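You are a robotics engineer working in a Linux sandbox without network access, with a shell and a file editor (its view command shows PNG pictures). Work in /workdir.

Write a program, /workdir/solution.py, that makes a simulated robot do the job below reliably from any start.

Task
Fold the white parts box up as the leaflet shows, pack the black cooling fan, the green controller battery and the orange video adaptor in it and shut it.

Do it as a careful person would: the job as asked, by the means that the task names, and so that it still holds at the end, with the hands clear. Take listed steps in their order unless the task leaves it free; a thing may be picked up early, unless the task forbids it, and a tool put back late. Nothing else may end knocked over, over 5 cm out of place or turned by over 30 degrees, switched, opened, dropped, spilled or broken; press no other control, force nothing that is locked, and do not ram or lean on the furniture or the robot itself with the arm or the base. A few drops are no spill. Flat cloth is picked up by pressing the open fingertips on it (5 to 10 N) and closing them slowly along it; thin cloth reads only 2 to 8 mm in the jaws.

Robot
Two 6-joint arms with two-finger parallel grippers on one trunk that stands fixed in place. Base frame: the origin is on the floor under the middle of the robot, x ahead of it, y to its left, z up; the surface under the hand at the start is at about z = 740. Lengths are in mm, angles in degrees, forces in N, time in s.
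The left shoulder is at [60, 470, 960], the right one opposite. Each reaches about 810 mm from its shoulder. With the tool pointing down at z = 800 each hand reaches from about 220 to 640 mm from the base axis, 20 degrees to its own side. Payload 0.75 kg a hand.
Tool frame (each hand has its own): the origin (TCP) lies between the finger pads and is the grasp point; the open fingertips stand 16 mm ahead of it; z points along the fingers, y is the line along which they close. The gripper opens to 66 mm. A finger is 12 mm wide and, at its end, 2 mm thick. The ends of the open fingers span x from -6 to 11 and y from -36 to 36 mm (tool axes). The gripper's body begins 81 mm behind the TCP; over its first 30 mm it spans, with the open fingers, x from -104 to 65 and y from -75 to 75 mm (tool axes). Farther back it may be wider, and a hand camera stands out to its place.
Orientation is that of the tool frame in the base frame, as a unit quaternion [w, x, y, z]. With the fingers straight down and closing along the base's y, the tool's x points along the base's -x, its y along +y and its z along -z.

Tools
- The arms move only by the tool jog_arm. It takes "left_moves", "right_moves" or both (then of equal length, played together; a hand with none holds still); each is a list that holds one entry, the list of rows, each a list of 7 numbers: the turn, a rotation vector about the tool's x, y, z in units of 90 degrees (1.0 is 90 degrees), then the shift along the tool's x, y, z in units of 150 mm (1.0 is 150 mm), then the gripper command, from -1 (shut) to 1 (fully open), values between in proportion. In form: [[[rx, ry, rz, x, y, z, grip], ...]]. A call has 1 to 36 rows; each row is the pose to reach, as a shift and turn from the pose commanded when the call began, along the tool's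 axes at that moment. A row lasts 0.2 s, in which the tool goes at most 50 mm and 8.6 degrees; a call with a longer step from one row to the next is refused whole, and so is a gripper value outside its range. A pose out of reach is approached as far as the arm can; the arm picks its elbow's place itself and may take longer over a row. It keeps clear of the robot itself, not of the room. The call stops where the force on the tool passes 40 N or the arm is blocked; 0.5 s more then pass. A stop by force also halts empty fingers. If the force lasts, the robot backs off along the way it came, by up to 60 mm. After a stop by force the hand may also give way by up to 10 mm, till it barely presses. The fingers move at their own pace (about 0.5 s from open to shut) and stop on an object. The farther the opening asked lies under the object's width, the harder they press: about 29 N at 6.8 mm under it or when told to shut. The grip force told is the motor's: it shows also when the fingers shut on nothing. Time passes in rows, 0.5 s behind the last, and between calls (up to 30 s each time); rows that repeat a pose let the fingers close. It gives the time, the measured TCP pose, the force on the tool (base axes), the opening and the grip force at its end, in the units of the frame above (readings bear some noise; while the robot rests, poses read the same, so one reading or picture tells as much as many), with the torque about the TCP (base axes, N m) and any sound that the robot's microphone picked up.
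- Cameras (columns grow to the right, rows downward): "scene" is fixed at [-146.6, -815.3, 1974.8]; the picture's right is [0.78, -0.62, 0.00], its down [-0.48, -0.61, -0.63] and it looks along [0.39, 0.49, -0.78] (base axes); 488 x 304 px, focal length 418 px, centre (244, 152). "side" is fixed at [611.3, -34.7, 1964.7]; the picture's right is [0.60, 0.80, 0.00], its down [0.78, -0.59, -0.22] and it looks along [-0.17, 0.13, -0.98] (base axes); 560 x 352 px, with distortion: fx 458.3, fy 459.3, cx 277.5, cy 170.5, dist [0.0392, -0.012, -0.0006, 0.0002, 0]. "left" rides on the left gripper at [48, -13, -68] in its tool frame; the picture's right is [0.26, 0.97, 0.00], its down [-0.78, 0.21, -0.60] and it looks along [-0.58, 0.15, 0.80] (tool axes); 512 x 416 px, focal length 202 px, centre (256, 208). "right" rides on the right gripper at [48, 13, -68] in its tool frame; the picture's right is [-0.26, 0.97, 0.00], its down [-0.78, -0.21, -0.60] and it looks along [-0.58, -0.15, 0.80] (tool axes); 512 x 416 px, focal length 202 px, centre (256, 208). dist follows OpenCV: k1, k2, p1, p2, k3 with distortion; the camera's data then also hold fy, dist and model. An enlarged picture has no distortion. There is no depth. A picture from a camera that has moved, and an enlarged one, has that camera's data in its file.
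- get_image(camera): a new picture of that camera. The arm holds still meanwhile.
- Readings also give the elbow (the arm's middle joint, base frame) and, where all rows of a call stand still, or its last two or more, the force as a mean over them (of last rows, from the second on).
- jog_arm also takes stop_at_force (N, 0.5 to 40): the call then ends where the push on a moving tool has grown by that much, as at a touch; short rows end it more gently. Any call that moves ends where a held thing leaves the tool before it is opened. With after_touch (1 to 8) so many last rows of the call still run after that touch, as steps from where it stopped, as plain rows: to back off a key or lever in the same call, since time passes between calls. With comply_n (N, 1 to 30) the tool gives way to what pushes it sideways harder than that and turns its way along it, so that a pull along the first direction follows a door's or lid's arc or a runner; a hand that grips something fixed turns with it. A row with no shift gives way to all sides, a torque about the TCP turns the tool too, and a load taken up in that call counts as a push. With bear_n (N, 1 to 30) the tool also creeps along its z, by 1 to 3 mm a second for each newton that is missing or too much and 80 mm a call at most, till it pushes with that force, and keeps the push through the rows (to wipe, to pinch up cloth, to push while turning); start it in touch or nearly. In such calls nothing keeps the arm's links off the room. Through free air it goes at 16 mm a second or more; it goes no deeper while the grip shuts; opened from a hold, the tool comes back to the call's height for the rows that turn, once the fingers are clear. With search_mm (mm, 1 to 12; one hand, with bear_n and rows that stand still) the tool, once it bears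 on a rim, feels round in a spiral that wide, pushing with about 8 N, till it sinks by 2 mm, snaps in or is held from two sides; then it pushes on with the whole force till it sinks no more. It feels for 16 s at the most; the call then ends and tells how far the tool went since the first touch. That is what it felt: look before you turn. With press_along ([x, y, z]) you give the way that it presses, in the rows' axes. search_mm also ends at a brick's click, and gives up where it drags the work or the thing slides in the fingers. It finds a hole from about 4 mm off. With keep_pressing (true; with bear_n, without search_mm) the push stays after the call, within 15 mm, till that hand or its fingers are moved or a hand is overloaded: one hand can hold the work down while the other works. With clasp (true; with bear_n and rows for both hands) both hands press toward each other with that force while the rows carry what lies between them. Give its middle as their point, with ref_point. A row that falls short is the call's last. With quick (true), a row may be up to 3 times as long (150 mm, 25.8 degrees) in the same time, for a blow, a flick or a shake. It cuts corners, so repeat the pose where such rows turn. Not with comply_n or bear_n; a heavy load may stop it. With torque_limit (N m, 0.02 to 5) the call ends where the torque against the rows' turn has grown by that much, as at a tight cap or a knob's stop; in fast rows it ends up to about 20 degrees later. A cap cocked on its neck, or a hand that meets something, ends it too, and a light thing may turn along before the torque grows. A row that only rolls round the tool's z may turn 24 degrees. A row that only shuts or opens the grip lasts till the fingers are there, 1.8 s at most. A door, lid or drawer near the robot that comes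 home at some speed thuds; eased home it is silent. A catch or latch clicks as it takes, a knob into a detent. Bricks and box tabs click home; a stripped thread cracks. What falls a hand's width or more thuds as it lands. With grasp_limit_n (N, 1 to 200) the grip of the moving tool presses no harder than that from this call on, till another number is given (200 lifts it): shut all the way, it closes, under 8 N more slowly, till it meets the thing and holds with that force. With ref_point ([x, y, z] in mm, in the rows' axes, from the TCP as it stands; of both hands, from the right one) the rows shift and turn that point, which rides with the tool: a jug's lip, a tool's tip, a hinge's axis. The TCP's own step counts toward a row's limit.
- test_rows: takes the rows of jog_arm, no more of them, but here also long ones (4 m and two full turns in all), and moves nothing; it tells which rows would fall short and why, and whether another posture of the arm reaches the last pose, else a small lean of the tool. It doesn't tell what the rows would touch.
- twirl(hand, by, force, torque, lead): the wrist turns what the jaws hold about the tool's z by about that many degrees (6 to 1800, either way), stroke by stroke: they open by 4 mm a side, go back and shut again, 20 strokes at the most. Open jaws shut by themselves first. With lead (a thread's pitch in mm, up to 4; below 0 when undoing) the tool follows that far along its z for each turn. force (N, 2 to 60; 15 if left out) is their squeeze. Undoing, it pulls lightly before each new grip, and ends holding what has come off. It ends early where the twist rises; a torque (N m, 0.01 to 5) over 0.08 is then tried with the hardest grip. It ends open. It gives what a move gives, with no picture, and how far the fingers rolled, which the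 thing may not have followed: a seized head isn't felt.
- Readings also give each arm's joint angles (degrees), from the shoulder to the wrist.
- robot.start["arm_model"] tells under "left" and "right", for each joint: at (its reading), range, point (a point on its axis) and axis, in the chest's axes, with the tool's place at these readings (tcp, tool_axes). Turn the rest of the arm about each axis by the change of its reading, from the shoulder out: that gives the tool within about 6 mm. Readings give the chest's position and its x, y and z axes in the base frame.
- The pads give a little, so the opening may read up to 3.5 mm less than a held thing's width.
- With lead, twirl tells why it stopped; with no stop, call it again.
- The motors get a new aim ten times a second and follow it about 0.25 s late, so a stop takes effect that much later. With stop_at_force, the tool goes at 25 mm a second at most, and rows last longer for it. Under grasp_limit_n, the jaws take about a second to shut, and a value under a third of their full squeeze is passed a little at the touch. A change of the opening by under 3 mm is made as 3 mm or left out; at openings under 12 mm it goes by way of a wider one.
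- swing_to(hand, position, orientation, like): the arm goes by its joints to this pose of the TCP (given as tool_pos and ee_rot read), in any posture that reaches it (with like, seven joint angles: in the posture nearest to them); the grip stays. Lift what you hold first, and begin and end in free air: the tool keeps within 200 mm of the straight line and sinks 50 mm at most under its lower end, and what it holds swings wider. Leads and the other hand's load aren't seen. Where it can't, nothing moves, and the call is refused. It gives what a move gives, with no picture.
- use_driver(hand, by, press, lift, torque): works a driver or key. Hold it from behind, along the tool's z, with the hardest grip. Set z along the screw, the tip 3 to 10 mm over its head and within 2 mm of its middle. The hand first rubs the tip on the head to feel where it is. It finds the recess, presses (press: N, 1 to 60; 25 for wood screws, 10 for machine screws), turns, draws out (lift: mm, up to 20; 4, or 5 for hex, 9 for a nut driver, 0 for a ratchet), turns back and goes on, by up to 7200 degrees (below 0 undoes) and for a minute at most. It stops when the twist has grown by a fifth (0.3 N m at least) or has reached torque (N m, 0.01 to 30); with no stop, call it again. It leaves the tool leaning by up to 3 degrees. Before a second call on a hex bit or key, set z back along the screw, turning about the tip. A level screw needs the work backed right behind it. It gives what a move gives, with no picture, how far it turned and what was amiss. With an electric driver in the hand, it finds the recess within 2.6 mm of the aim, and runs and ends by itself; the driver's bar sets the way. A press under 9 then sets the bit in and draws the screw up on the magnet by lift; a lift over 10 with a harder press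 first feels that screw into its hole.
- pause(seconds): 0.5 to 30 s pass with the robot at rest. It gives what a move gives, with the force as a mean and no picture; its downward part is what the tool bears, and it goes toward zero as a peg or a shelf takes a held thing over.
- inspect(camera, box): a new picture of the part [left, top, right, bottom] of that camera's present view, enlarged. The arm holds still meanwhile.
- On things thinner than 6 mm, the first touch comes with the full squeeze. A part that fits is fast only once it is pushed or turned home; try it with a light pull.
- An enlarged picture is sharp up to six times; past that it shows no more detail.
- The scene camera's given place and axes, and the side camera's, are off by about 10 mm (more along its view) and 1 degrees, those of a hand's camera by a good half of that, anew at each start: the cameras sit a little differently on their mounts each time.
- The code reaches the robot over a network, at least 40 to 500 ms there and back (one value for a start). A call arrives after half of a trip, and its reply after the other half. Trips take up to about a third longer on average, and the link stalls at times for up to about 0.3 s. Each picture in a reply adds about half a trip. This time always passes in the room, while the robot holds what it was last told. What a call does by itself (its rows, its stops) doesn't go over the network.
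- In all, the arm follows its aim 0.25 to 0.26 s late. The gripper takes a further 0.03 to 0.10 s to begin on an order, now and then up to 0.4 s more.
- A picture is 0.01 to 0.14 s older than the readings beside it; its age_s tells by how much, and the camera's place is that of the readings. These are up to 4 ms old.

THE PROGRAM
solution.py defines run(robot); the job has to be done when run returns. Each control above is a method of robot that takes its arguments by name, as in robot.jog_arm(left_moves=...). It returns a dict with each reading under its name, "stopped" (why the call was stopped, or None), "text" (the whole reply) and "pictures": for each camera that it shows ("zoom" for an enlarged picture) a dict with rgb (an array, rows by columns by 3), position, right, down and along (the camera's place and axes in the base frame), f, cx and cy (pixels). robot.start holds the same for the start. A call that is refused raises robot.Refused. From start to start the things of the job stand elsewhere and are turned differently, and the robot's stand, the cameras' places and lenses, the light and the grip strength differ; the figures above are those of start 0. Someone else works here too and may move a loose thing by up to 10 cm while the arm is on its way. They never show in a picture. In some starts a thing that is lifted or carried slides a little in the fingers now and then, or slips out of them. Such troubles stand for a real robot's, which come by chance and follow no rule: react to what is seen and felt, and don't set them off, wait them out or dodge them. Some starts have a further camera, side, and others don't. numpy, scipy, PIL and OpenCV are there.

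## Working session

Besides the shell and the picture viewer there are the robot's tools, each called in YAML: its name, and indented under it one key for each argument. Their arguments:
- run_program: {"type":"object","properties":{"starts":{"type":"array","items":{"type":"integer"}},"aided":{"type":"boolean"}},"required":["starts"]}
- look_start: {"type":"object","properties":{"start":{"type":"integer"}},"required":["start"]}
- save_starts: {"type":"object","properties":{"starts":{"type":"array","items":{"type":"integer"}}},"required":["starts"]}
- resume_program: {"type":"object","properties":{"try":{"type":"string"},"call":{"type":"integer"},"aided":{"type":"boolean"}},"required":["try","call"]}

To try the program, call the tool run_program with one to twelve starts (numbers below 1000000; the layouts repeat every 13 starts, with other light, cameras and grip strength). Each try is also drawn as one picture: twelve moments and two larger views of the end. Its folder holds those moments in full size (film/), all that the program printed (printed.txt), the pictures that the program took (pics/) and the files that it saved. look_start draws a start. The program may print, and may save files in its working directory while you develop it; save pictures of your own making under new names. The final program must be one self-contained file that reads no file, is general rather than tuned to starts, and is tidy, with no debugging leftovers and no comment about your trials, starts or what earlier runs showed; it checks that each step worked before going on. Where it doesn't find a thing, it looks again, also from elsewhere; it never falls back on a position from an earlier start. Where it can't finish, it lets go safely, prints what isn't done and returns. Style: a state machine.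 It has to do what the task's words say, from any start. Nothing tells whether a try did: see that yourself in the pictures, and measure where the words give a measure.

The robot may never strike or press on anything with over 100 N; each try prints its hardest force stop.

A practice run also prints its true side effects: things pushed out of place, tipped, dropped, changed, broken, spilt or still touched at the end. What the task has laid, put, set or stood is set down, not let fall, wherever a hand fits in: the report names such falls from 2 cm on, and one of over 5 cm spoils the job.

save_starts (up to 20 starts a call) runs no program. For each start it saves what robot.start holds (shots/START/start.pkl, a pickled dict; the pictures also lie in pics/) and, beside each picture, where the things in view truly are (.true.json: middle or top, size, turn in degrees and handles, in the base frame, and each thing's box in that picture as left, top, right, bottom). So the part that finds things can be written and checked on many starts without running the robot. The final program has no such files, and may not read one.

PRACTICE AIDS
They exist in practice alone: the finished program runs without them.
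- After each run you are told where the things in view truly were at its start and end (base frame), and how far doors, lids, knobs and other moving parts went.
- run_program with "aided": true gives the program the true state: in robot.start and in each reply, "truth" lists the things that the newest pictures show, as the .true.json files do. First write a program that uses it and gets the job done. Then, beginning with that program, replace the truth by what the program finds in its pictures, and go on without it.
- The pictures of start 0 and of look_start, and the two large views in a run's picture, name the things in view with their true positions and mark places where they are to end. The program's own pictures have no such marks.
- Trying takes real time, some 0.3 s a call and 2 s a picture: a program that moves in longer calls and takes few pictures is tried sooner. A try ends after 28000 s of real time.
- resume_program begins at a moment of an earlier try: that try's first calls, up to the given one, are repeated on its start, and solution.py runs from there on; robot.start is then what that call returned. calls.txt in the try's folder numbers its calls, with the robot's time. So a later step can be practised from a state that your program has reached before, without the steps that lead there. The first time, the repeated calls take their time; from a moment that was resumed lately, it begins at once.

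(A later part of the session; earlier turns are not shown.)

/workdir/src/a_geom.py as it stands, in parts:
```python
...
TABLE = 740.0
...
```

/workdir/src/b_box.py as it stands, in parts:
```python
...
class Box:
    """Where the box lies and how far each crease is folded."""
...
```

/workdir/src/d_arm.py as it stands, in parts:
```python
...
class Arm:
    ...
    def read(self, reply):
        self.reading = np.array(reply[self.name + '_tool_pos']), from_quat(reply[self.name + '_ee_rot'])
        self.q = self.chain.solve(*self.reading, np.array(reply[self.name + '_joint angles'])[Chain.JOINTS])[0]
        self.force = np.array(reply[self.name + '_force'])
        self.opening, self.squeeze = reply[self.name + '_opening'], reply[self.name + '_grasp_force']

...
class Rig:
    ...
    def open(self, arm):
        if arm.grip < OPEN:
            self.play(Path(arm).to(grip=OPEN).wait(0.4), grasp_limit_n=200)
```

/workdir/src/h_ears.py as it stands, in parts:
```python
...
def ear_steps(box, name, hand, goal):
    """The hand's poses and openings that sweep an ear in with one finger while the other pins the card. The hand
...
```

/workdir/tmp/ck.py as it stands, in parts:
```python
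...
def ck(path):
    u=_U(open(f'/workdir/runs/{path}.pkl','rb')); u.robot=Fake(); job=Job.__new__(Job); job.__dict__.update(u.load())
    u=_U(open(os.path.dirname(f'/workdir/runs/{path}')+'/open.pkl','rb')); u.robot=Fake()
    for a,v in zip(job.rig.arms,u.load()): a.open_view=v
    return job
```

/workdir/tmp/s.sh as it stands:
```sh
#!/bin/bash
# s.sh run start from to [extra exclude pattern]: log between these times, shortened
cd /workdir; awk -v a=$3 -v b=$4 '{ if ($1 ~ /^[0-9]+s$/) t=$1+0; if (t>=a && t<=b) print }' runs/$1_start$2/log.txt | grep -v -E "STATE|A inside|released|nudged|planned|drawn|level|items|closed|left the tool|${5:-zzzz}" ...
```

```bash
cd /workdir; ls runs/097_start10 | head -20; grep -n '!!' runs/097_start10/log.txt | head; sed -n '88,104p' runs/097_start10/calls.txt | cut -c1-300; grep -n -E "released|nudged" runs/097_start10/log.txt | head -5 | cut -c1-160
```

```text
calls.txt
film
film.png
job0002.pkl
job0005.pkl
job0013.pkl
job0023.pkl
job0054.pkl
job0067.pkl
job0078.pkl
job0099.pkl
job0109.pkl
job0120.pkl
job0130.pkl
job0140.pkl
job0150.pkl
job0160.pkl
job0170.pkl
job0180.pkl
log.txt
88 229.3 s jog_arm
89 231.3 s jog_arm
90 233.1 s jog_arm
91 234.5 s jog_arm
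92 235.9 s jog_arm
93 242.1 s jog_arm
94 247.6 s jog_arm
95 252.3 s jog_arm
96 259.4 s jog_arm
97 259.9 s get_image
98 264.2 s jog_arm
99 264.7 s get_image
100 274.0 s jog_arm
101 274.5 s get_image
102 276.9 s jog_arm
103 278.6 s jog_arm
104 280.5 s jog_arm
27:116s #52 released: [425, 192, 741] 14  | l e[ 0.3 -0.1 -1.3] F[ 0  1 -6] w65.5 g0.1
32:130s #58 nudged: [426, 193, 742] 14  | l e[-3.1  0.4 -0.9] F[-6  5  3] w65.5 g0.3
38:152s #63 released: [442, 204, 741] 14 side-=69 | l e[-0.7 -0.4  0.7] F[-1  0 -6] w66.0 g0.0
44:179s #71 nudged: [444, 205, 742] 15  | l e[-1.1 -1.2 -1.4] F[-1  1  3] w58.8 g0.1
49:195s #76 released: [459, 212, 741] 15 side-=81 | l e[0.7 0.5 1.3] F[ 0  0 -6] w66.0 g0.0
```

```bash
cd /workdir; tmp/s.sh 097 6 330 960 "hov" | cut -c1-150
```

```text
346s #137 cranked: [424, 341] 11 side-=126 | l e[2.4 5.8 -6.4] F[-9 2 5] w2.9 g13.0
353s see #140 n314 0.83 d[1.6 0.5] 0.9 side-=67-0 be+=-9+10 WRONG
359s #142 --- side- left 1 at 67: [433, 341] 10 
 !! #147 stopped in row 17 (left hand): the force on the tool passed its limit at 40 N F[4.3 -1.4 1.6] [0.4 0.4 0.2]
374s #150 folded: [443, 343] 11 side-=108 | l e[0. 0. 0.] F[-2 0 0] w36.6 g2.0
384s see #154 n256 0.87 d[2.5 -2.1] 0.2 side-=70-0 be+=-9+8 REJ ['side-']
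391s see #156 n446 0.85 d[3.4 -1.4] 0.2 side-=70-1 be+=-9+7 
398s #158 --- side- left 1 at 69: [468, 352] 13 
410s #163 folded: [479, 356] 14 side-=144 fe-=-15 be-=-16 | l e[-3.7 -1.4 -0.2] F[-16 1 17] w17.4 g6.8
421s see #167 n290 0.83 d[4.3 -1.6] 0.6 side-=84-1 be+=-9+9 REJ ['side-']
428s see #169 n475 0.88 d[2.3 0.7] 0.4 side-=84-1 be+=-9+8 
434s #171 --- fe- left 1 at -3: [483, 356] 14 
445s #173 swept: [496, 362] 8 side-=81 fe-=131 | l e[-2.2 -8.2 -0.5] F[8 -8 10] w49.3 g0.1
459s see #178 n452 0.89 d[2.6 -0.9] 0.2 side-=79-1 fe-=75+0 be+=-9+7 
459s #178 --- slide left pinch [89.4 0. 25.7] to [450. 315. -5.]: [492, 368] 8 
486s see #185 n512 0.89 d[1.2 -0.6] 0.6 side+=85-1 be+=-9+7 
493s #187 --- be+ left 1 at -2: [448, 318] -5 
503s #189 swept: [427, 319] -12 be+=131 | l e[-0.2 8.3 -0.5] F[-7 3 20] w49.9 g0.1
518s see #194 n478 0.89 d[2.9 -0.7] -0.1 side+=81-1 be+=74-1 
528s #196 --- be+ left 1 at 74: [423, 313] -11 
535s #197 swept: [422, 313] -12 be+=140 | l e[-3. 2.1 -0.7] F[-10 2 20] w50.6 g0.2
551s see #202 n439 0.86 d[1.7 -1.2] 0.3 side+=74-1 be+=82-1 
559s #204 --- be- left 1 at -0: [424, 310] -12 
570s #206 swept: [422, 311] -11 side-=84 be-=141 | l e[2.1 1.4 -0.3] F[11 -1 7] w48.6 g0.1
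586s see #211 n400 0.82 d[2.2 -0.6] -0.0 side-=77-1 be-=80-1 
593s #213 --- fe+ left 1 at -8: [418, 309] -11 
603s #215 swept: [388, 293] 1 side+=42 fe+=-4 | l e[-1.6 0.2 -0.2] F[1 -1 18] w47.4 g0.1
617s see #220 n190 0.81 d[3.1 -0.4] -0.1 side+=42+52 fe+=-4+6 be+=81+5 REJ ['side+', 'fe+']
632s see #222 n389 0.86 d[3.1 -1. ] -0.2 side+=42-1 fe+=-4-1 
640s #224 --- fe+ left 1 at -4: [385, 296] 1 
650s #226 swept: [388, 295] 0 side+=38 | l e[-1. -0.5 -0.3] F[7 -4 13] w47.8 g0.1
666s see #231 n435 0.79 d[2. 1.2] 0.1 side+=38+1 fe+=-3+1 
687s #233 --- fe+ left 1 at -2: [386, 298] 0 
697s #235 swept: [388, 297] 0 side+=36 | l e[-1.3 -0.6 -0.3] F[7 -4 11] w48.0 g0.0
710s see #240 n367 0.79 d[2.6 0.2] 0.4 side+=37-0 fe+=-3-1 REJ ['side+']
720s see #242 n447 0.84 d[4.2 -0.8] 0.4 side+=37-0 
726s #244 --- fe+ left 1 at -5: [386, 300] -1 
736s #246 swept: [390, 301] -2 | l e[-2. -0.2 -0.4] F[5 -3 12] w47.8 g0.1
751s see #251 n322 0.75 d[2.1 0.7] 0.5 side+=36-0 fe+=-3-1 REJ ['side+', 'fe+']
771s see #253 n400 0.84 d[2.7 0.3] 0.6 side+=36+1 fe+=-3+1 
779s #255 --- fe+ left 1 at -2: [388, 304] -3 
789s #257 swept: [389, 303] -3 | l e[-2. -1. -0.3] F[9 -6 10] w47.4 g0.0
806s see #262 n403 0.76 d[2.7 0.6] 0.6 side+=35+1 fe+=-3+0 REJ ['side+']
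833s see #265 n430 0.77 d[2.4 -0.8] 0.8 side+=35+1 REJ ['side+']
839s see #267 n340 0.86 d[2.5 -1. ] 0.7 side+=35-1 
845s #269 --- fe+ left 1 at -3: [387, 307] -4 
855s #271 swept: [389, 306] -4 side+=34 | l e[-1.7 -0.4 -0.1] F[7 -4 10] w47.7 g0.1
871s see #276 n454 0.90 d[2. -0.4] 0.8 side+=34-0 fe+=-3+1 
883s #278 --- fe+ left 1 at -2: [387, 310] -5 
893s #280 swept: [390, 307] -5 | l e[-1.6 -0.7 -0.3] F[7 -5 11] w47.4 g0.1
910s see #285 n338 0.78 d[2.8 -0.2] 0.4 side+=34+3 fe+=-3-0 REJ ['side+']
916s see #287 n400 0.86 d[2.3 -1.2] 0.8 side+=34+0 
924s #289 --- fe+ left 1 at -3: [387, 311] -6 
933s #291 swept: [388, 309] -6 fe+=-2 | l e[-1.7 -0.6 -0.1] F[8 -6 11] w47.7 g0.1
947s see #296 n435 0.85 d[2.8 0.5] 0.2 side+=33-0 fe+=-3+1 
```

```bash
cd /workdir; grep -n -E "STATE" runs/097_start9/log.txt | awk '{print $1,$3}' | tr '\n' ' ' | cut -c1-900; echo; tmp/s.sh 097 9 640 1040 "hov" | cut -c1-170 | head -50
```

```text
1:2s calibrate 3:7s find_things 8:18s gather 16:44s gather 17:44s fold_sides 31:118s fold_sides 42:157s fold_sides 53:195s fold_sides 66:245s fold_sides 77:279s fold_sides 87:308s fold_sides 98:344s fold_sides 99:344s tuck_ears 105:372s tuck_ears 111:396s tuck_ears 117:432s tuck_ears 123:459s tuck_ears 133:520s tuck_ears 141:578s tuck_ears 153:669s tuck_ears 160:744s tuck_ears 167:816s tuck_ears 174:874s tuck_ears 181:956s tuck_ears 

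643s see #224 n105 0.29 d[-6.1 -21.4] -2.5 side-=69+12 be+=78+8 be-=77+7 back=43-42 REJ ['side-', 'be-']
655s see #226 n97 0.21 d[-23.8 -25.6] -8.1 side-=69+25 be-=77+3 back=43-42 REJ ['side-', 'be-']
669s see #228 n148 0.28 d[-11.5 -17.7] -3.6 side-=69+9 be-=77+14 back=43-42 REJ ['side-', 'be-']
669s MISHAP the box does not show as it should
682s see #230 n83 0.25 d[-11.8 -17.6] -3.9 side-=69-1 be-=77+18 back=43-42 REJ ['side-', 'be-']
702s see #232 n37 0.14 d[-144.3 -123.2] -59.2 side-=83-17 be-=77-13 back=38-37 REJ ['side-', 'be-']
718s see #234 n48 0.10 d[-64.3 202.9] -57.1 side-=83-17 be-=77+23 back=38-37 REJ ['side-', 'be-']
731s see #236 n33 0.16 d[-94. 17.7] -56.7 side-=83+12 be-=77-22 back=38-37 REJ ['side-', 'be-']
744s see #238 n41 0.10 d[-94. 13.2] -56.0 side-=83+2 be-=77-3 back=38-37 REJ ['side-', 'be-']
744s MISHAP the box does not show as it should
758s see #240 n39 0.13 d[-92.1 9.4] -55.7 side-=83+11 be-=77+22 back=38-37 REJ ['side-', 'be-']
771s see #242 n46 0.13 d[-124.1 34.8] -45.1 side-=83+14 be-=77+24 back=38-37 REJ ['side-', 'be-']
785s see #244 n47 0.11 d[-85.9 -0.5] -55.5 side-=83-26 be-=77-12 back=38-37 REJ ['side-', 'be-']
800s see #246 n147 0.25 d[-30.2 158.3] -89.2 side-=83-6 be-=77+2 back=38-37 REJ ['side-', 'be-']
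816s see #249 n41 0.16 d[-167.2 -112.6] -77.4 side-=82-2 be-=77+21 back=38-37 REJ ['side-', 'be-']
816s MISHAP the box does not show as it should
825s see #251 n36 0.12 d[-144.8 -150.5] -58.4 side-=82-6 be-=77-19 back=38-36 REJ ['side-', 'be-']
837s see #253 n180 0.31 d[-28.8 148.4] -89.5 side-=82-5 be-=77+8 back=38-37 REJ ['side-', 'be-']
846s see #255 n56 0.27 d[-153.6 -130.7] -63.0 side-=82+1 be-=77+23 back=38-37 REJ ['side-', 'be-']
854s see #257 n97 0.19 d[-30.8 142.4] -86.8 side-=82-2 be-=77-10 back=38-36 REJ ['side-', 'be-']
874s see #260 n66 0.12 d[-116.5 39.1] -48.6 side-=82+3 be-=77+17 back=38-37 REJ ['side-', 'be-']
874s MISHAP the box does not show as it should
895s see #263 n48 0.27 d[-129.2 -141.7] -67.4 side-=82-19 be-=77-9 back=38-37 REJ ['side-', 'be-']
914s see #265 n51 0.18 d[-137.9 -152.8] -58.1 side-=82-11 be-=77+8 back=38-36 REJ ['side-', 'be-']
929s see #267 n41 0.11 d[-95.9 23.3] -28.9 side-=82-7 be-=77+9 back=38-37 REJ ['side-', 'be-']
942s see #269 n37 0.08 d[-128.4 9.3] -52.6 side-=82-22 be-=77-2 back=38-37 REJ ['side-', 'be-']
956s see #271 n128 0.22 d[-33.2 149.1] -89.3 side-=82-6 be-=77-4 back=38-37 REJ ['side-', 'be-']
956s MISHAP the box does not show as it should
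968s see #273 n153 0.27 d[-28.2 147.3] -89.0 side-=82+6 fe+=78+4 be-=77-0 back=38-37 REJ ['side-', 'be-']
985s see #275 n41 0.18 d[-164. -104.8] -70.9 side-=82+3 be-=77-12 back=38-37 REJ ['side-', 'be-']
999s see #277 n55 0.10 d[-188.6 111.6] -68.9 side-=82-24 be-=77+20 back=38-37 REJ ['side-', 'be-']
1012s see #279 n38 0.09 d[-113.5 38.7] -47.3 side-=82-25 be-=77+26 back=38-37 REJ ['side-', 'be-']
1026s see #281 n56 0.18 d[-159.9 -101.8] -69.2 side-=82+5 be+=78-4 be-=77+20 back=38-37 REJ ['side-', 'be-']
1026s MISHAP the box does not show as it should
```

```bash
cd /workdir; tmp/s.sh 097 9 340 640 | cut -c1-190; grep -E "#2(1[0-9]|2[0-3]) " runs/097_start9/log.txt | grep released | cut -c1-200; ls runs/097_start9/film
```

```text
344s see #144 n439 0.93 d[-0.2 0.6] -0.7 side+=79-1 
351s see #146 hov n300 0.96 d[-0. -0.5] -0.7 
351s #146 --- be+ left 1 at -1: [467, 193] 164 
360s #148 swept: [464, 192] 163 be+=135 | l e[-1.7 -5.2 -1.2] F[9 -10 8] w50.3 g1.3
372s see #153 n389 0.89 d[0. 0.1] -0.3 side+=64-1 be+=76-0 
380s see #155 hov n374 0.90 d[-0.2 0.4] -0.3 
380s #155 --- be+ left 1 at 76: [462, 199] 163 
387s #156 swept: [463, 200] 162 side+=77 be+=136 | l e[1. -1.5 -0.8] F[7 -7 8] w50.7 g1.0
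396s see #161 n458 0.94 d[-0.1 0.2] -0.7 side+=69-0 be+=79-1 
406s see #163 hov n346 0.96 d[0.2 0.6] -0.6 
406s #163 --- fe- left 1 at -1: [457, 209] 162 
415s #165 swept: [448, 213] 158 fe-=134 | l e[-0.8 7.2 -1.8] F[-8 5 21] w49.6 g0.1
432s see #170 n472 0.90 d[0.1 0.1] -0.6 side-=79-1 fe-=76-0 
439s see #172 hov n233 0.88 d[-0.2 -0.3] -0.5 
439s #172 --- fe+ left 1 at -1: [444, 209] 159 
448s #174 swept: [445, 210] 159 side+=77 fe+=139 | l e[1. 2.7 -1.2] F[9 -2 8] w48.1 g0.5
459s see #179 n416 0.90 d[-0.2 0. ] -0.3 side+=72-1 fe+=79-0 
459s #179 --- slide left pinch [94.3 0. 24.6] to [435. 255. 155.]: [441, 208] 159 
470s see #181 hov n196 0.84 d[0.3 0.4] -0.3 
482s see #186 n399 0.80 d[-0.4 0.2] 0.1 side+=79-1 REJ ['side+']
489s see #188 n425 0.85 d[0.3 -0.1] 0.1 side+=79-0 
495s see #190 hov n248 0.88 d[-0.2 0.6] 0.1 
495s #190 --- be- left 1 at -1: [433, 254] 155 side+=79
504s #192 swept: [431, 254] 156 side-=82 be-=137 | l e[-6.2 -1. -1.6] F[-3 1 21] w48.5 g0.0
520s see #197 n498 0.87 d[0.1 0.8] -0.4 side-=75-0 be-=78-1 
532s see #199 hov n240 0.89 d[0.3 1.3] -0.4 
532s #199 --- be- left 1 at 77: [432, 257] 156 
538s #200 swept: [355, 219, 817] -170 t80 side+=76 side-=65 be+=87 be-=85 back=80 | l e[-2.6 -10.1 5.2] F[-4 0 22] w48.8 g0.2
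549s see #205 n57 0.17 d[-34.2 148.7] 2.8 side-=68-12 be-=69+3 back=34-32 REJ ['side-', 'be-']
561s see #207 n53 0.12 d[-181.8 138.8] 4.7 side-=68-10 be-=69-2 back=34-33 REJ ['side-', 'be-']
578s see #209 n405 0.76 d[0.4 1.2] -0.4 side-=68-0 be-=69-0 back=34-33 WRONG
592s see #211 hov n159 0.56 d[0.4 1.6] -0.7 REJ []
595s see #213 n360 0.75 d[0.6 0.8] -0.6 back=34-33 WRONG
598s #214 --- be- left 1 at 68: [346, 279] -177 
605s #215 swept: [298, 214, 817] -140 t80 be+=86 be-=85 back=80 | l e[3.6 -4.4 5.4] F[10 -8 16] w49.6 g0.4
614s see #220 n104 0.47 d[-6.1 -20.6] -2.3 side-=69-7 be-=77+2 back=43-42 REJ ['side-', 'be-']
633s see #222 n97 0.22 d[-9.7 -19. ] -3.3 side-=69+13 be-=77+10 back=43-42 REJ ['side-', 'be-']
610s #217 released: [267, 248, 795] -140 t43 back ear+=78 back ear-=77 back=43 | l e[-1.3  0.5  1.1] F[ 0  0 -6] w28.9 g0.0
00_0s.png
01_33s.png
02_72s.png
03_95s.png
04_145s.png
05_218s.png
06_316s.png
07_439s.png
08_633s.png
09_758s.png
10_894s.png
11_1040s.png
```

```bash
cd /workdir; cat tmp/ck.py; cat > tmp/t30.py <<'E'
exec(open('tmp/ck.py').read())
b=Box(0,0,0)
for side,ear in ((88,0),(74,-8),(80,-8),(80,77)):
  b.angle['side+']=side; b.angle['back ear+']=ear
  print(side,ear)
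  for tip,axes,w in ear_steps(b,'back ear+',1,146)[::3]:
    print('  c',tip-Z*TABLE,'outer',tip+axes[:,1]*w/2-Z*TABLE,'pin',tip-axes[:,1]*w/2-Z*TABLE,'w',round(w),'z',axes[:,2])
E
python3 tmp/t30.py
```

```text
import glob,os,sys,json,pickle,time
os.chdir('/workdir/tmp')
exec(''.join(open(f).read() for f in sorted(glob.glob('/workdir/src/[a-x]_*.py'))))
class Fake:
    class Refused(Exception): pass
def ck(path):
    u=_U(open(f'/workdir/runs/{path}.pkl','rb')); u.robot=Fake(); job=Job.__new__(Job); job.__dict__.update(u.load())
    u=_U(open(os.path.dirname(f'/workdir/runs/{path}')+'/open.pkl','rb')); u.robot=Fake()
    for a,v in zip(job.rig.arms,u.load()): a.open_view=v
    return job
88 0
  c [ 60.8 106.1   6. ] outer [ 91.6 111.2   7.5] pin [ 30.  101.    4.5] w 63 z [ 0.1 -0.3 -0.9]
  c [ 53.5 104.1   6. ] outer [ 77.1 107.2   7.5] pin [ 30.  101.    4.5] w 48 z [ 0.1 -0.3 -0.9]
  c [ 49.8 101.2   5.8] outer [ 69.7 101.4   7.3] pin [ 30.  101.    4.3] w 40 z [ 0.1 -0.3 -1. ]
  c [47.5 98.8  5.3] outer [64.9 96.5  6.8] pin [ 30.  101.    3.8] w 35 z [ 0.1 -0.2 -1. ]
  c [43.7 96.3  4.9] outer [57.3 91.5  6.3] pin [ 30.  101.    3.4] w 29 z [ 0.1 -0.1 -1. ]
  c [40.4 93.3  4.4] outer [50.8 85.6  5.9] pin [ 30.  101.    2.9] w 26 z [ 0.1 -0.1 -1. ]
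  c [40.6 84.1  4.3] outer [51.1 67.1  5.8] pin [ 30.  101.    2.8] w 40 z [ 0.  -0.1 -1. ]
  c [41.1 78.8  4.3] outer [52.2 56.7  5.8] pin [ 30.  101.    2.8] w 50 z [ 0.  -0.1 -1. ]
74 -8
  c [ 62.8 104.3   5.8] outer [ 95.6 107.6   7.1] pin [ 30.  101.    4.5] w 66 z [ 0.1 -0.3 -0.9]
  c [ 59.1 105.8   6. ] outer [ 88.3 110.6   7.5] pin [ 30.  101.    4.5] w 59 z [ 0.1 -0.3 -0.9]
  c [ 51.9 102.9   6. ] outer [ 73.8 104.7   7.5] pin [ 30.  101.    4.5] w 44 z [ 0.1 -0.3 -0.9]
  c [48.7 99.9  5.5] outer [67.3 98.8  7.1] pin [ 30. 101.   4.] w 37 z [ 0.1 -0.3 -1. ]
  c [45.7 97.7  5.1] outer [61.4 94.3  6.6] pin [ 30.  101.    3.6] w 32 z [ 0.1 -0.2 -1. ]
  c [42.2 95.9  4.7] outer [54.4 90.9  6.2] pin [ 30.  101.    3.2] w 27 z [ 0.1 -0.1 -1. ]
  c [39.9 89.7  4.3] outer [49.8 78.3  5.8] pin [ 30.  101.    2.8] w 30 z [ 0.1 -0.1 -1. ]
  c [40.3 82.4  4.3] outer [50.7 63.8  5.8] pin [ 30.  101.    2.8] w 43 z [ 0.  -0.1 -1. ]
80 -8
  c [ 62.8 104.7   5.8] outer [ 95.5 108.4   7.2] pin [ 30.  101.    4.5] w 66 z [ 0.1 -0.3 -0.9]
  c [ 57.6 105.5   6. ] outer [ 85.3 110.    7.5] pin [ 30.  101.    4.5] w 56 z [ 0.1 -0.3 -0.9]
  c [ 51.6 102.7   6. ] outer [ 73.2 104.4   7.5] pin [ 30.  101.    4.5] w 43 z [ 0.1 -0.3 -0.9]
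  c [48.7 99.9  5.5] outer [67.3 98.8  7.1] pin [ 30. 101.   4.] w 37 z [ 0.1 -0.3 -1. ]
  c [45.7 97.7  5.1] outer [61.4 94.3  6.6] pin [ 30.  101.    3.6] w 32 z [ 0.1 -0.2 -1. ]
  c [42.2 95.9  4.7] outer [54.4 90.9  6.2] pin [ 30.  101.    3.2] w 27 z [ 0.1 -0.1 -1. ]
  c [39.9 89.7  4.3] outer [49.8 78.3  5.8] pin [ 30.  101.    2.8] w 30 z [ 0.1 -0.1 -1. ]
  c [40.3 82.4  4.3] outer [50.7 63.8  5.8] pin [ 30.  101.    2.8] w 43 z [ 0.  -0.1 -1. ]
80 77
  c [44.9 97.   5. ] outer [59.8 93.   6.5] pin [ 30.  101.    3.5] w 31 z [ 0.1 -0.2 -1. ]
  c [41.4 95.2  4.6] outer [52.7 89.4  6.1] pin [ 30.  101.    3.1] w 26 z [ 0.1 -0.1 -1. ]
  c [40.2 86.7  4.3] outer [50.4 72.4  5.8] pin [ 30.  101.    2.8] w 35 z [ 0.  -0.1 -1. ]
  c [40.5 80.7  4.3] outer [51.  60.5  5.8] pin [ 30.  101.    2.8] w 46 z [ 0.  -0.1 -1. ]
```

```bash
cd /workdir; for s in 3 4; do echo == $s; grep -n -E "STATE" runs/097_start$s/log.txt | awk '{print $1,$3}' | uniq -f1 | tr '\n' ' ' | cut -c1-900; echo; done; awk '/STATE crease_inner/{f=1} f' runs/097_start4/log.txt | grep -v -E "STATE|hov|items|level|nudged|drawn|left the tool" | sed -e 's/  */ /g; s/\[ /[/g; s/, 74[012]\]/]/' | cut -c1-140
```

```text
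== 3
1:2s calibrate 3:7s find_things 8:16s gather 17:46s fold_sides 122:400s tuck_ears 169:634s crease_inner 224:797s fold_front 246:865s roll_in 

== 4
1:2s calibrate 3:7s find_things 5:11s gather 13:34s fold_sides 96:311s tuck_ears 169:678s crease_inner 

685s #239 --- inner left 1 at 0: [386, 258] 170 
693s A inside 6.5 z 1.0 tilt -2.9
699s #245 closed: [386, 258] 170 | l e[-1.2 -0.9 -0. ] F[-1 0 22] w48.9 g9.3
704s planned [52.3 42. 46.6] inside 7.2
704s A inside 4.7 z 2.5 tilt 42.1
704s #246 cranked: [386, 258] 170 top=22 inner=26 | l e[0.3 1.1 -0.4] F[-3 5 22] w45.6 g8.3
709s #247 released: [385, 255] 170 top=5 inner=9 | l e[1.3 0.6 0.4] F[2 0 -6] w65.9 g0.1
714s see #249 n475 0.88 d[0.5 0.6] 0.0 inner=14-3 
723s #251 --- inner left 1 at 10: [385, 255] 170 
727s A inside 3.8 z 3.2 tilt 0.1
735s #256 closed: [384, 252] 170 | l e[-1.7 -0.1 -0.4] F[1 0 21] w44.8 g7.8
742s planned [56.3 42. 43.6] inside 4.5
742s A inside 4.0 z 2.6 tilt 42.1
742s #257 cranked: [384, 252] 170 top=16 inner=41 | l e[0.2 -0.4 -0.8] F[-2 4 21] w42.9 g7.4
746s #258 released: [383, 250] 170 top=5 inner=19 | l e[0.3 0.2 -0.3] F[1 -1 -6] w65.9 g0.0
750s see #260 n481 0.89 d[0. 1.2] 0.2 inner=24-3 
757s #262 --- inner left 1 at 21: [383, 250] 170 
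761s A inside 4.1 z 3.4 tilt 0.1
769s #267 closed: [383, 247] 170 | l e[-1.9 0.1 -0.2] F[-5 1 24] w42.4 g7.6
776s planned [69.2 42. 40.3] inside 5.1
776s A inside 4.1 z 2.5 tilt 42.5
776s #268 cranked: [382, 247] 170 top=13 inner=57 | l e[-0. -0.6 -0.8] F[-1 4 20] w39.4 g7.9
780s #269 released: [381, 245] 170 top=5 inner=29 | l e[0.8 0.8 -0. ] F[0 0 -5] w65.9 g0.1
786s see #271 n544 0.89 d[1.1 1.3] 0.3 inner=34-1 
795s #273 --- inner left 1 at 33: [381, 245] 170 
798s A inside 4.0 z 3.5 tilt 0.0
806s planned 105 inside 3.5 w 7.5
806s #278 folded: [380, 241] 170 top=16 inner=88 | l e[-1. 1.3 0.4] F[-5 6 25] w6.2 g0.1
806s A inside 1.2 z 2.4 tilt 24.5
810s #280 released: [378, 239] 170 top=5 inner=48 | l e[-0. -0.7 -0.3] F[0 1 -6] w65.9 g0.0
814s see #282 n415 0.84 d[0.1 1.4] 0.1 inner=53-4 
820s #284 --- inner left 1 at 49: [378, 239] 170 
824s A inside 7.3 z 4.8 tilt -0.1
831s planned 105 inside 3.5 w 7.5
831s #289 folded: [378, 239] 170 top=19 inner=94 | l e[-1. 0.8 -0.2] F[-5 6 22] w6.8 g4.1
831s A inside 6.2 z 1.5 tilt 24.1
836s #291 released: [377, 235] 169 top=9 inner=53 | l e[-0. -1.2 -0.3] F[0 0 -6] w65.9 g0.1
840s see #293 n546 0.87 d[0.4 1. ] 0.7 inner=61-1 
846s #295 --- inner left 1 at 60: [377, 235] 169 
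850s A inside 47.6 z 4.8 tilt -0.0
858s planned 146 inside 45.0 w 26.1
858s #300 folded: [377, 234] 170 side+=77 front ear+=134 front ear-=127 front=34 top=123 inner=31 | l e[1.6 2.8 4.4] F[-6 9 31] w33.2 g30.3
858s A inside 46.6 z 5.4 tilt 42.3
864s #302 released: [374, 231] 169 front ear+=78 front ear-=78 front=11 top=69 inner=53 | l e[0.5 0.6 0.5] F[0 0 -6] w65.6 g0.1
869s see #304 n450 0.80 d[-0. 0.5] 0.5 front=11-11 inner=122-48 REJECTED ['inner']
877s see #306 n327 0.75 d[-0.4 1. ] 0.6 front=11-11 inner=122-20 REJECTED ['inner']
886s see #308 n409 0.74 d[-1. 1.6] 0.5 front=11-13 inner=122-67 REJECTED ['inner']
899s see #312 n389 0.70 d[0.1 0.4] 0.4 front=11-13 inner=122-68 REJECTED []
908s see #314 n477 0.76 d[0.5 0.8] 0.4 front=11-13 inner=122-68 WRONG
914s #315 --- inner left 1 at 54: [374, 231] 169 
918s A inside 36.9 z 6.9 tilt 0.1
926s planned 149 inside 42.4 w 22.9
926s #320 folded: [374, 229] 169 t1 top=108 inner=76 | l e[0.3 4.2 -1.7] F[-1 6 21] w18.9 g0.1
926s A inside 36.3 z 6.6 tilt 42.5
932s #322 released: [373, 229] 169 side+=75 | l e[0.4 1.3 0.1] F[0 1 -6] w65.9 g0.0
936s see #324 n521 0.87 d[-0.2 0.9] 0.7 front=6-5 inner=184-77 REJECTED ['inner']
942s see #326 n433 0.83 d[-0.3 0.5] 0.5 front=6-5 inner=184-94 REJECTED ['inner']
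958s see #328 n550 0.85 d[-0. 1.2] 0.7 inner=184-165 REJECTED ['inner']
971s see #332 n478 0.90 d[0.3 1.1] 0.7 inner=184-165 WRONG
976s #333 --- inner left 1 at 19: [373, 229] 169 
980s A inside 16.5 z 6.8 tilt 0.1
985s #338 closed: [377, 248] 169 top=115 inner=68 | l e[-0.9 -4.6 2.1] F[2 -2 14] w0.3 g4.7
989s #339 released: [388, 312] 170 back ear+=81 top=111 inner=72 | l e[-0.3 0.1 0.5] F[0 0 -6] w65.9 g0.1
994s see #341 n467 0.81 d[2.4 1.5] 0.1 front=6-5 inner=183-133 REJECTED ['inner']
1007s see #343 n461 0.78 d[1.9 1.1] -0.1 front=6-7 inner=183-140 REJECTED ['inner']
1013s see #345 n477 0.85 d[0.8 1.1] 0.1 front=6-9 inner=183-156 REJECTED ['inner']
1013s #345 --- slide left pinch [93.5 0. 24.9] to [390. 270. 170.]: [388, 312] 170 
1038s see #352 n365 0.74 d[0.9 0.5] 0.3 side+=76+1 front=6-9 inner=184-157 WRONG
```

```bash
cd /workdir; awk '/STATE crease_inner/{f=1} f' runs/097_start3/log.txt | grep -v -E "STATE|hov|items|level|nudged|drawn|left the tool|closed|planned|squared|held" | sed -e 's/  */ /g; s/\[ /[/g; s/, 74[012]\]/]/; s/front ear/fe/g' | cut -c1-150
```

```text
642s #234 --- inner left -1 at 0: [452, 256] -28 
650s A inside 3.5 z 1.0 tilt -3.9
661s A inside -1.5 z 2.7 tilt 41.9
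661s #241 cranked: [452, 256] -28 top=5 inner=42 | l e[-0.5 -0.9 -1.4] F[-2 -4 20] w40.3 g10.1
665s #242 released: [451, 258] -28 inner=17 | l e[-0.2 1.1 -1. ] F[1 -1 -6] w66.0 g0.0
670s see #244 n487 0.85 d[-1.8 -0.5] -0.2 inner=17-3 
678s #246 --- inner left -1 at 14: [451, 258] -28 
682s A inside 2.8 z 3.8 tilt -0.1
698s A inside 1.8 z 2.3 tilt 42.5
698s #252 cranked: [452, 260] -28 inner=58 | l e[0.7 0.1 -1.2] F[-6 -1 23] w41.4 g6.3
701s #253 released: [451, 261] -29 inner=30 | l e[1.5 -0.1 0.3] F[0 0 -7] w65.8 g0.1
705s see #255 n476 0.87 d[-1.5 -0.2] 0.4 inner=30-1 
713s #257 --- inner left -1 at 29: [451, 261] -29 
716s A inside 2.9 z 3.4 tilt 0.1
732s A inside 2.0 z 2.6 tilt 42.2
732s #263 cranked: [453, 266] -29 inner=72 | l e[0.4 0.2 -0.8] F[-5 -2 21] w35.6 g7.0
735s #264 released: [453, 266] -29 inner=39 | l e[0.6 1. 1.9] F[1 0 -7] w65.6 g0.0
740s see #266 n416 0.85 d[-1. -0.8] 0.4 inner=40-1 
750s #268 --- inner left -1 at 39: [453, 266] -29 
753s A inside 3.1 z 5.3 tilt -0.1
761s #273 folded: [455, 269] -29 top=7 inner=100 | l e[-1.6 2. -0.1] F[-2 -2 23] w5.9 g0.0
761s A inside 3.2 z 1.6 tilt 24.3
766s #275 released: [455, 273] -29 inner=55 | l e[-0.4 0. 0.8] F[0 -1 -7] w65.8 g0.2
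770s see #277 n544 0.89 d[-1.1 -0.7] 0.2 inner=56-2 
776s #279 --- inner left -1 at 54: [455, 273] -29 
780s A inside 41.5 z 5.8 tilt 0.0
789s #284 folded: [457, 275] -29 side+=83 side-=84 fe+=97 fe-=96 front=33 top=128 inner=-11 | l e[-0.5 -0.4 5.5] F[-10 3 30] w32.1 g24.8
789s A inside 43.2 z 6.1 tilt 42.8
794s #286 released: [458, 280] -29 side-=82 fe+=79 fe-=77 front=10 top=72 inner=19 | l e[0.7 0.6 0.7] F[-1 0 -6] w66.0 g0.0
797s see #288 n508 0.78 d[-1.7 -1.1] 0.1 front=10-8 inner=91+6 
803s #290 --- front left -1 at 2: [458, 280] -29 
823s A inside -1.4 z 2.9 tilt 42.1
823s #297 cranked: [462, 290] -29 side+=80 side-=79 fe+=81 fe-=81 front=57 inner=16 | l e[-1. 1.9 -3.8] F[-2 -6 15] w41.6 g9.3
826s #298 released: [463, 291] -29 fe+=79 fe-=77 front=27 inner=13 | l e[1. 1. 0.2] F[0 0 -6] w65.6 g0.0
830s see #300 n435 0.85 d[-0.4 -0.3] -0.3 front=27+1 inner=85-2 
837s #302 --- front left -1 at 28: [463, 291] -29 
841s A inside 25.0 z 5.7 tilt -0.0
859s A inside 24.7 z 2.8 tilt 42.2
859s #308 cranked: [465, 294] -29 side+=72 side-=72 fe+=144 fe-=144 front=102 top=57 inner=11 | l e[1.1 1.9 -1.7] F[-3 -5 18] w38.9 g6.7
863s #309 released: [465, 296] -29 side+=68 side-=68 fe+=86 fe-=86 front=57 top=60 | l e[0.1 0.8 0.1] F[0 0 -7] w66.0 g0.0
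865s see #311 n359 0.83 d[-1.5 -0.5] -0.3 side-=68+10 back ear-=78-7 front=57+1 inner=70-2 WRONG
880s #316 --- carry adaptor right lean 0 skew 0 lift 26 to [330. -250.]: [465, 296] -29 
884s #318 taken: [465, 296] -29 | r e[-2.2 -4.4 -3.1] F[3 2 -7] w31.0 g18.6
886s #319 carried: [465, 296] -29 | r e[-0.4 -1.1 0.1] F[6 5 -5] w31.0 g17.7
888s #320 down: [465, 296] -29 | r e[-0.4 -1.4 0.6] F[0 -1 8] w31.0 g17.8
897s #326 --- carry fan right lean 0 skew 0 lift 26 to [420. -250.]: [465, 296] -29 
901s #328 taken: [465, 296] -29 | r e[-0.8 -0.7 -1.2] F[3 7 -7] w49.1 g18.1
903s #329 carried: [465, 296] -29 | r e[-0.9 -0.7 -1.4] F[10 5 -4] w49.1 g17.6
905s #330 down: [465, 296] -29 | r e[-1.4 -1. 0. ] F[-2 -1 7] w49.1 g17.9
908s #332 --- slide left pinch [-91.5 0. 25.4] to [390. -15. -15.]: [465, 296] -29 
920s see #337 n368 0.85 d[-1.1 -1. ] -0.4 
941s see #343 n537 0.86 d[0.6 -0.1] 0.1 side-=83-0 
941s #343 --- roll: [392, -13] -15 side-=83
968s see #352 n564 0.86 d[-0.3 -0.2] -0.2 
1016s #378 pinched: [399, -14] -15 side+=89 fe+=90 fe-=90 front=88 top=90 inner=71 | r e[-2.8 7.6 1.3] F[9 14 -6] w17.8 g5.8 || e[2.8 1.1 -2.2] F[0 -1
1027s see #383 n390 0.84 d[0.2 0.6] 0.1 side+=83-1 side-=82-1 front=58+2 inner=96-1 
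1027s #383 --- roll: [399, -14] -15 side+=83 fe+=86 fe-=86 front=58 top=70 inner=26
1045s see #387 n378 0.75 d[1.1 0.1] 0.1 
1095s #409 pinched: [400, -12] -15 side+=89 fe+=90 fe-=90 front=89 top=90 inner=71 | r e[-3. 7.2 1.1] F[9 13 -6] w18.0 g5.6 || e[2.2 2.1 -2.1] F[0 -1 
1110s see #414 n289 0.75 d[-1.6 0.3] -0.3 side+=83-1 side-=82-1 front=58+1 inner=98+1 
1110s #414 --- roll: [400, -12] -15 side+=83 fe+=86 fe-=86 front=58 top=70 inner=28
1176s #438 pinched: [400, -10] -15 side+=89 fe+=90 fe-=90 front=88 top=89 inner=72 | r e[-4.4 7.3 1.2] F[9 13 -5] w17.8 g5.7 || e[1.3 2.1 -2.1] F[0 1 
1188s see #443 n287 0.77 d[0.2 0.6] -0.5 side+=83-0 side-=82-1 front=58+1 inner=98-3 
```

```bash
cd /workdir; for r in 094_start* 097_start1 097_start2 097_start7; do for d in runs/$r; do echo "== $d"; awk '/--- inner/{f=1} /STATE roll_in/{f=0} f' $d/log.txt | grep -E "^[0-9]+s #[0-9]+ (--- inner|--- front|folded|released)" | sed -e 's/  */ /g; s/ |.*//; s/^[0-9]*s #[0-9]* //; s/: \[[^]]*\] *-*[0-9]*//; s/front ear/fe/g; s/back ear/be/g; s/ left -*1//; s/ right -*1//; s/released/->/' | tr '\n' ' ' | sed 's/--- /\n/g' | cut -c1-150; done; done 2>/dev/null
```

```text
== runs/094_start0

inner at 0  -> inner=18 
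inner at 15  -> inner=30 
inner at 28  -> inner=41 
inner at 40  folded top=8 inner=100 -> inner=55 
inner at 51  folded t1 fe+=85 fe-=85 top=68 inner=92 -> fe+=78 fe-=77 front=4 top=36 inner=55 
front at 1  -> fe+=78 fe-=77 front=29 top=36 inner=49 
== runs/094_start10

inner at 0  -> inner=17 
inner at 14  -> inner=30 
inner at 30  -> inner=65 
inner at 38 inner=40 folded top=7 inner=101 -> inner=55 
inner at 55  folded top=10 inner=133 -> inner=77 
front at 0  -> front=18 inner=77 
front at 13  -> fe+=79 fe-=78 front=42 inner=81 
front at 37 inner=77 folded side+=76 side-=72 fe+=128 fe-=114 front=97 inner=68 -> fe+=79 fe-=78 front=54 
== runs/094_start11

inner at 0  -> inner=17 
inner at 12  -> inner=29 
inner at 26  -> inner=39 
inner at 38  folded top=8 inner=98 -> inner=54 
inner at 53  folded fe+=84 fe-=84 top=73 inner=85 -> fe+=78 fe-=77 top=38 inner=54 
front at 1  -> front=17 top=38 inner=55 
front at 17  -> fe+=78 fe-=77 front=48 top=36 
== runs/094_start2

inner at 0  -> inner=17 
inner at 15  -> inner=29 
inner at 28  -> inner=38 
inner at 37  folded top=7 inner=100 -> inner=55 
inner at 53  folded fe+=80 fe-=80 top=51 inner=101 -> fe+=73 fe-=74 top=27 inner=58 
front at 1  -> front=20 top=27 
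front at 19  -> fe+=73 fe-=74 front=40 top=27 inner=54 
front at 40  folded side+=76 side-=76 fe+=108 fe-=108 front=94 top=24 inner=50 -> fe+=76 fe-=76 front=52 
== runs/094_start3

inner at 0  -> inner=17 
inner at 12  -> inner=28 
inner at 28  -> inner=39 
inner at 38  folded top=7 inner=100 -> inner=55 
inner at 54  folded side+=84 side-=84 fe+=97 fe-=97 front=32 top=124 inner=-6 -> fe+=80 fe-=79 front=10 top=70 inner=22 
front at 2  -> fe+=80 fe-=79 front=28 top=70 inner=17 
== runs/094_start4

inner at 0  -> 
inner at 16 inner=19 -> inner=30 
inner at 29  -> inner=66 
inner at 38 inner=40 folded top=8 inner=100 -> inner=55 
inner at 54  folded t1 fe+=83 fe-=83 top=66 inner=88 -> fe+=75 fe-=78 front=3 top=35 inner=55 
front at 1  -> side-=70 fe-=78 front=19 top=35 inner=55 
front at 18  -> fe+=75 fe-=78 front=41 top=35 inner=48 
front at 42  folded side-=76 fe+=110 fe-=110 front=94 top=27 -> fe+=78 fe-=78 front=52 top=31 
== runs/094_start6

inner at 0  -> inner=18 
inner at 13  -> inner=29 
inner at 27  -> inner=40 
inner at 38  folded top=9 inner=98 -> inner=54 
inner at 53  folded t1 fe-=77 top=26 inner=120 -> fe-=74 front=3 top=13 inner=69 
front at 2  -> fe-=74 front=26 top=13 inner=69 
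front at 22  -> fe+=79 fe-=78 front=52 top=13 
== runs/094_start7

inner at 0  
inner at 0  -> top=5 inner=10 
inner at 12  -> top=4 inner=22 
inner at 24  -> top=5 inner=33 
inner at 36  folded top=9 inner=96 -> top=4 inner=52 
inner at 53  folded top=71 inner=67 -> top=44 inner=53 
front at 1  -> fe+=81 fe-=82 front=20 top=44 inner=47 
front at 20  -> fe+=81 fe-=82 front=52 
== runs/097_start1

inner at 0  -> inner=18 
inner at 14  -> inner=30 
inner at 29  -> inner=40 
inner at 38  folded top=8 inner=100 -> inner=55 
inner at 55  folded t1 fe+=81 fe-=81 top=73 inner=72 -> fe+=78 fe-=72 front=4 top=41 inner=56 
front at 0  -> fe+=78 fe-=72 front=29 top=42 inner=47 
front at 28  -> side+=67 side-=66 fe+=89 fe-=88 front=61 top=33 inner=44 
== runs/097_start2

inner at 0  -> inner=18 
inner at 13  -> inner=29 
inner at 26  -> inner=38 
inner at 35  folded top=8 inner=100 -> inner=55 
inner at 52  folded top=40 inner=82 -> top=22 inner=55 
front at 2  -> front=17 top=22 inner=55 
front at 16  -> fe+=73 fe-=75 front=31 top=22 
front at 30  -> side-=74 fe+=76 fe-=76 front=52 top=22 inner=44 
== runs/097_start7

inner at 0  -> inner=17 
inner at 14  -> inner=29 
inner at 28  -> inner=40 
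inner at 38  folded top=8 inner=100 -> inner=55 
inner at 54  folded fe+=81 top=50 inner=104 -> fe+=78 top=25 inner=60 
front at 1  -> front=18 top=26 inner=60 
front at 18  -> fe+=78 fe-=82 front=44 top=26 
front at 45  folded side+=78 side-=78 fe+=107 fe-=108 front=94 -> fe+=78 fe-=82 front=52 
```

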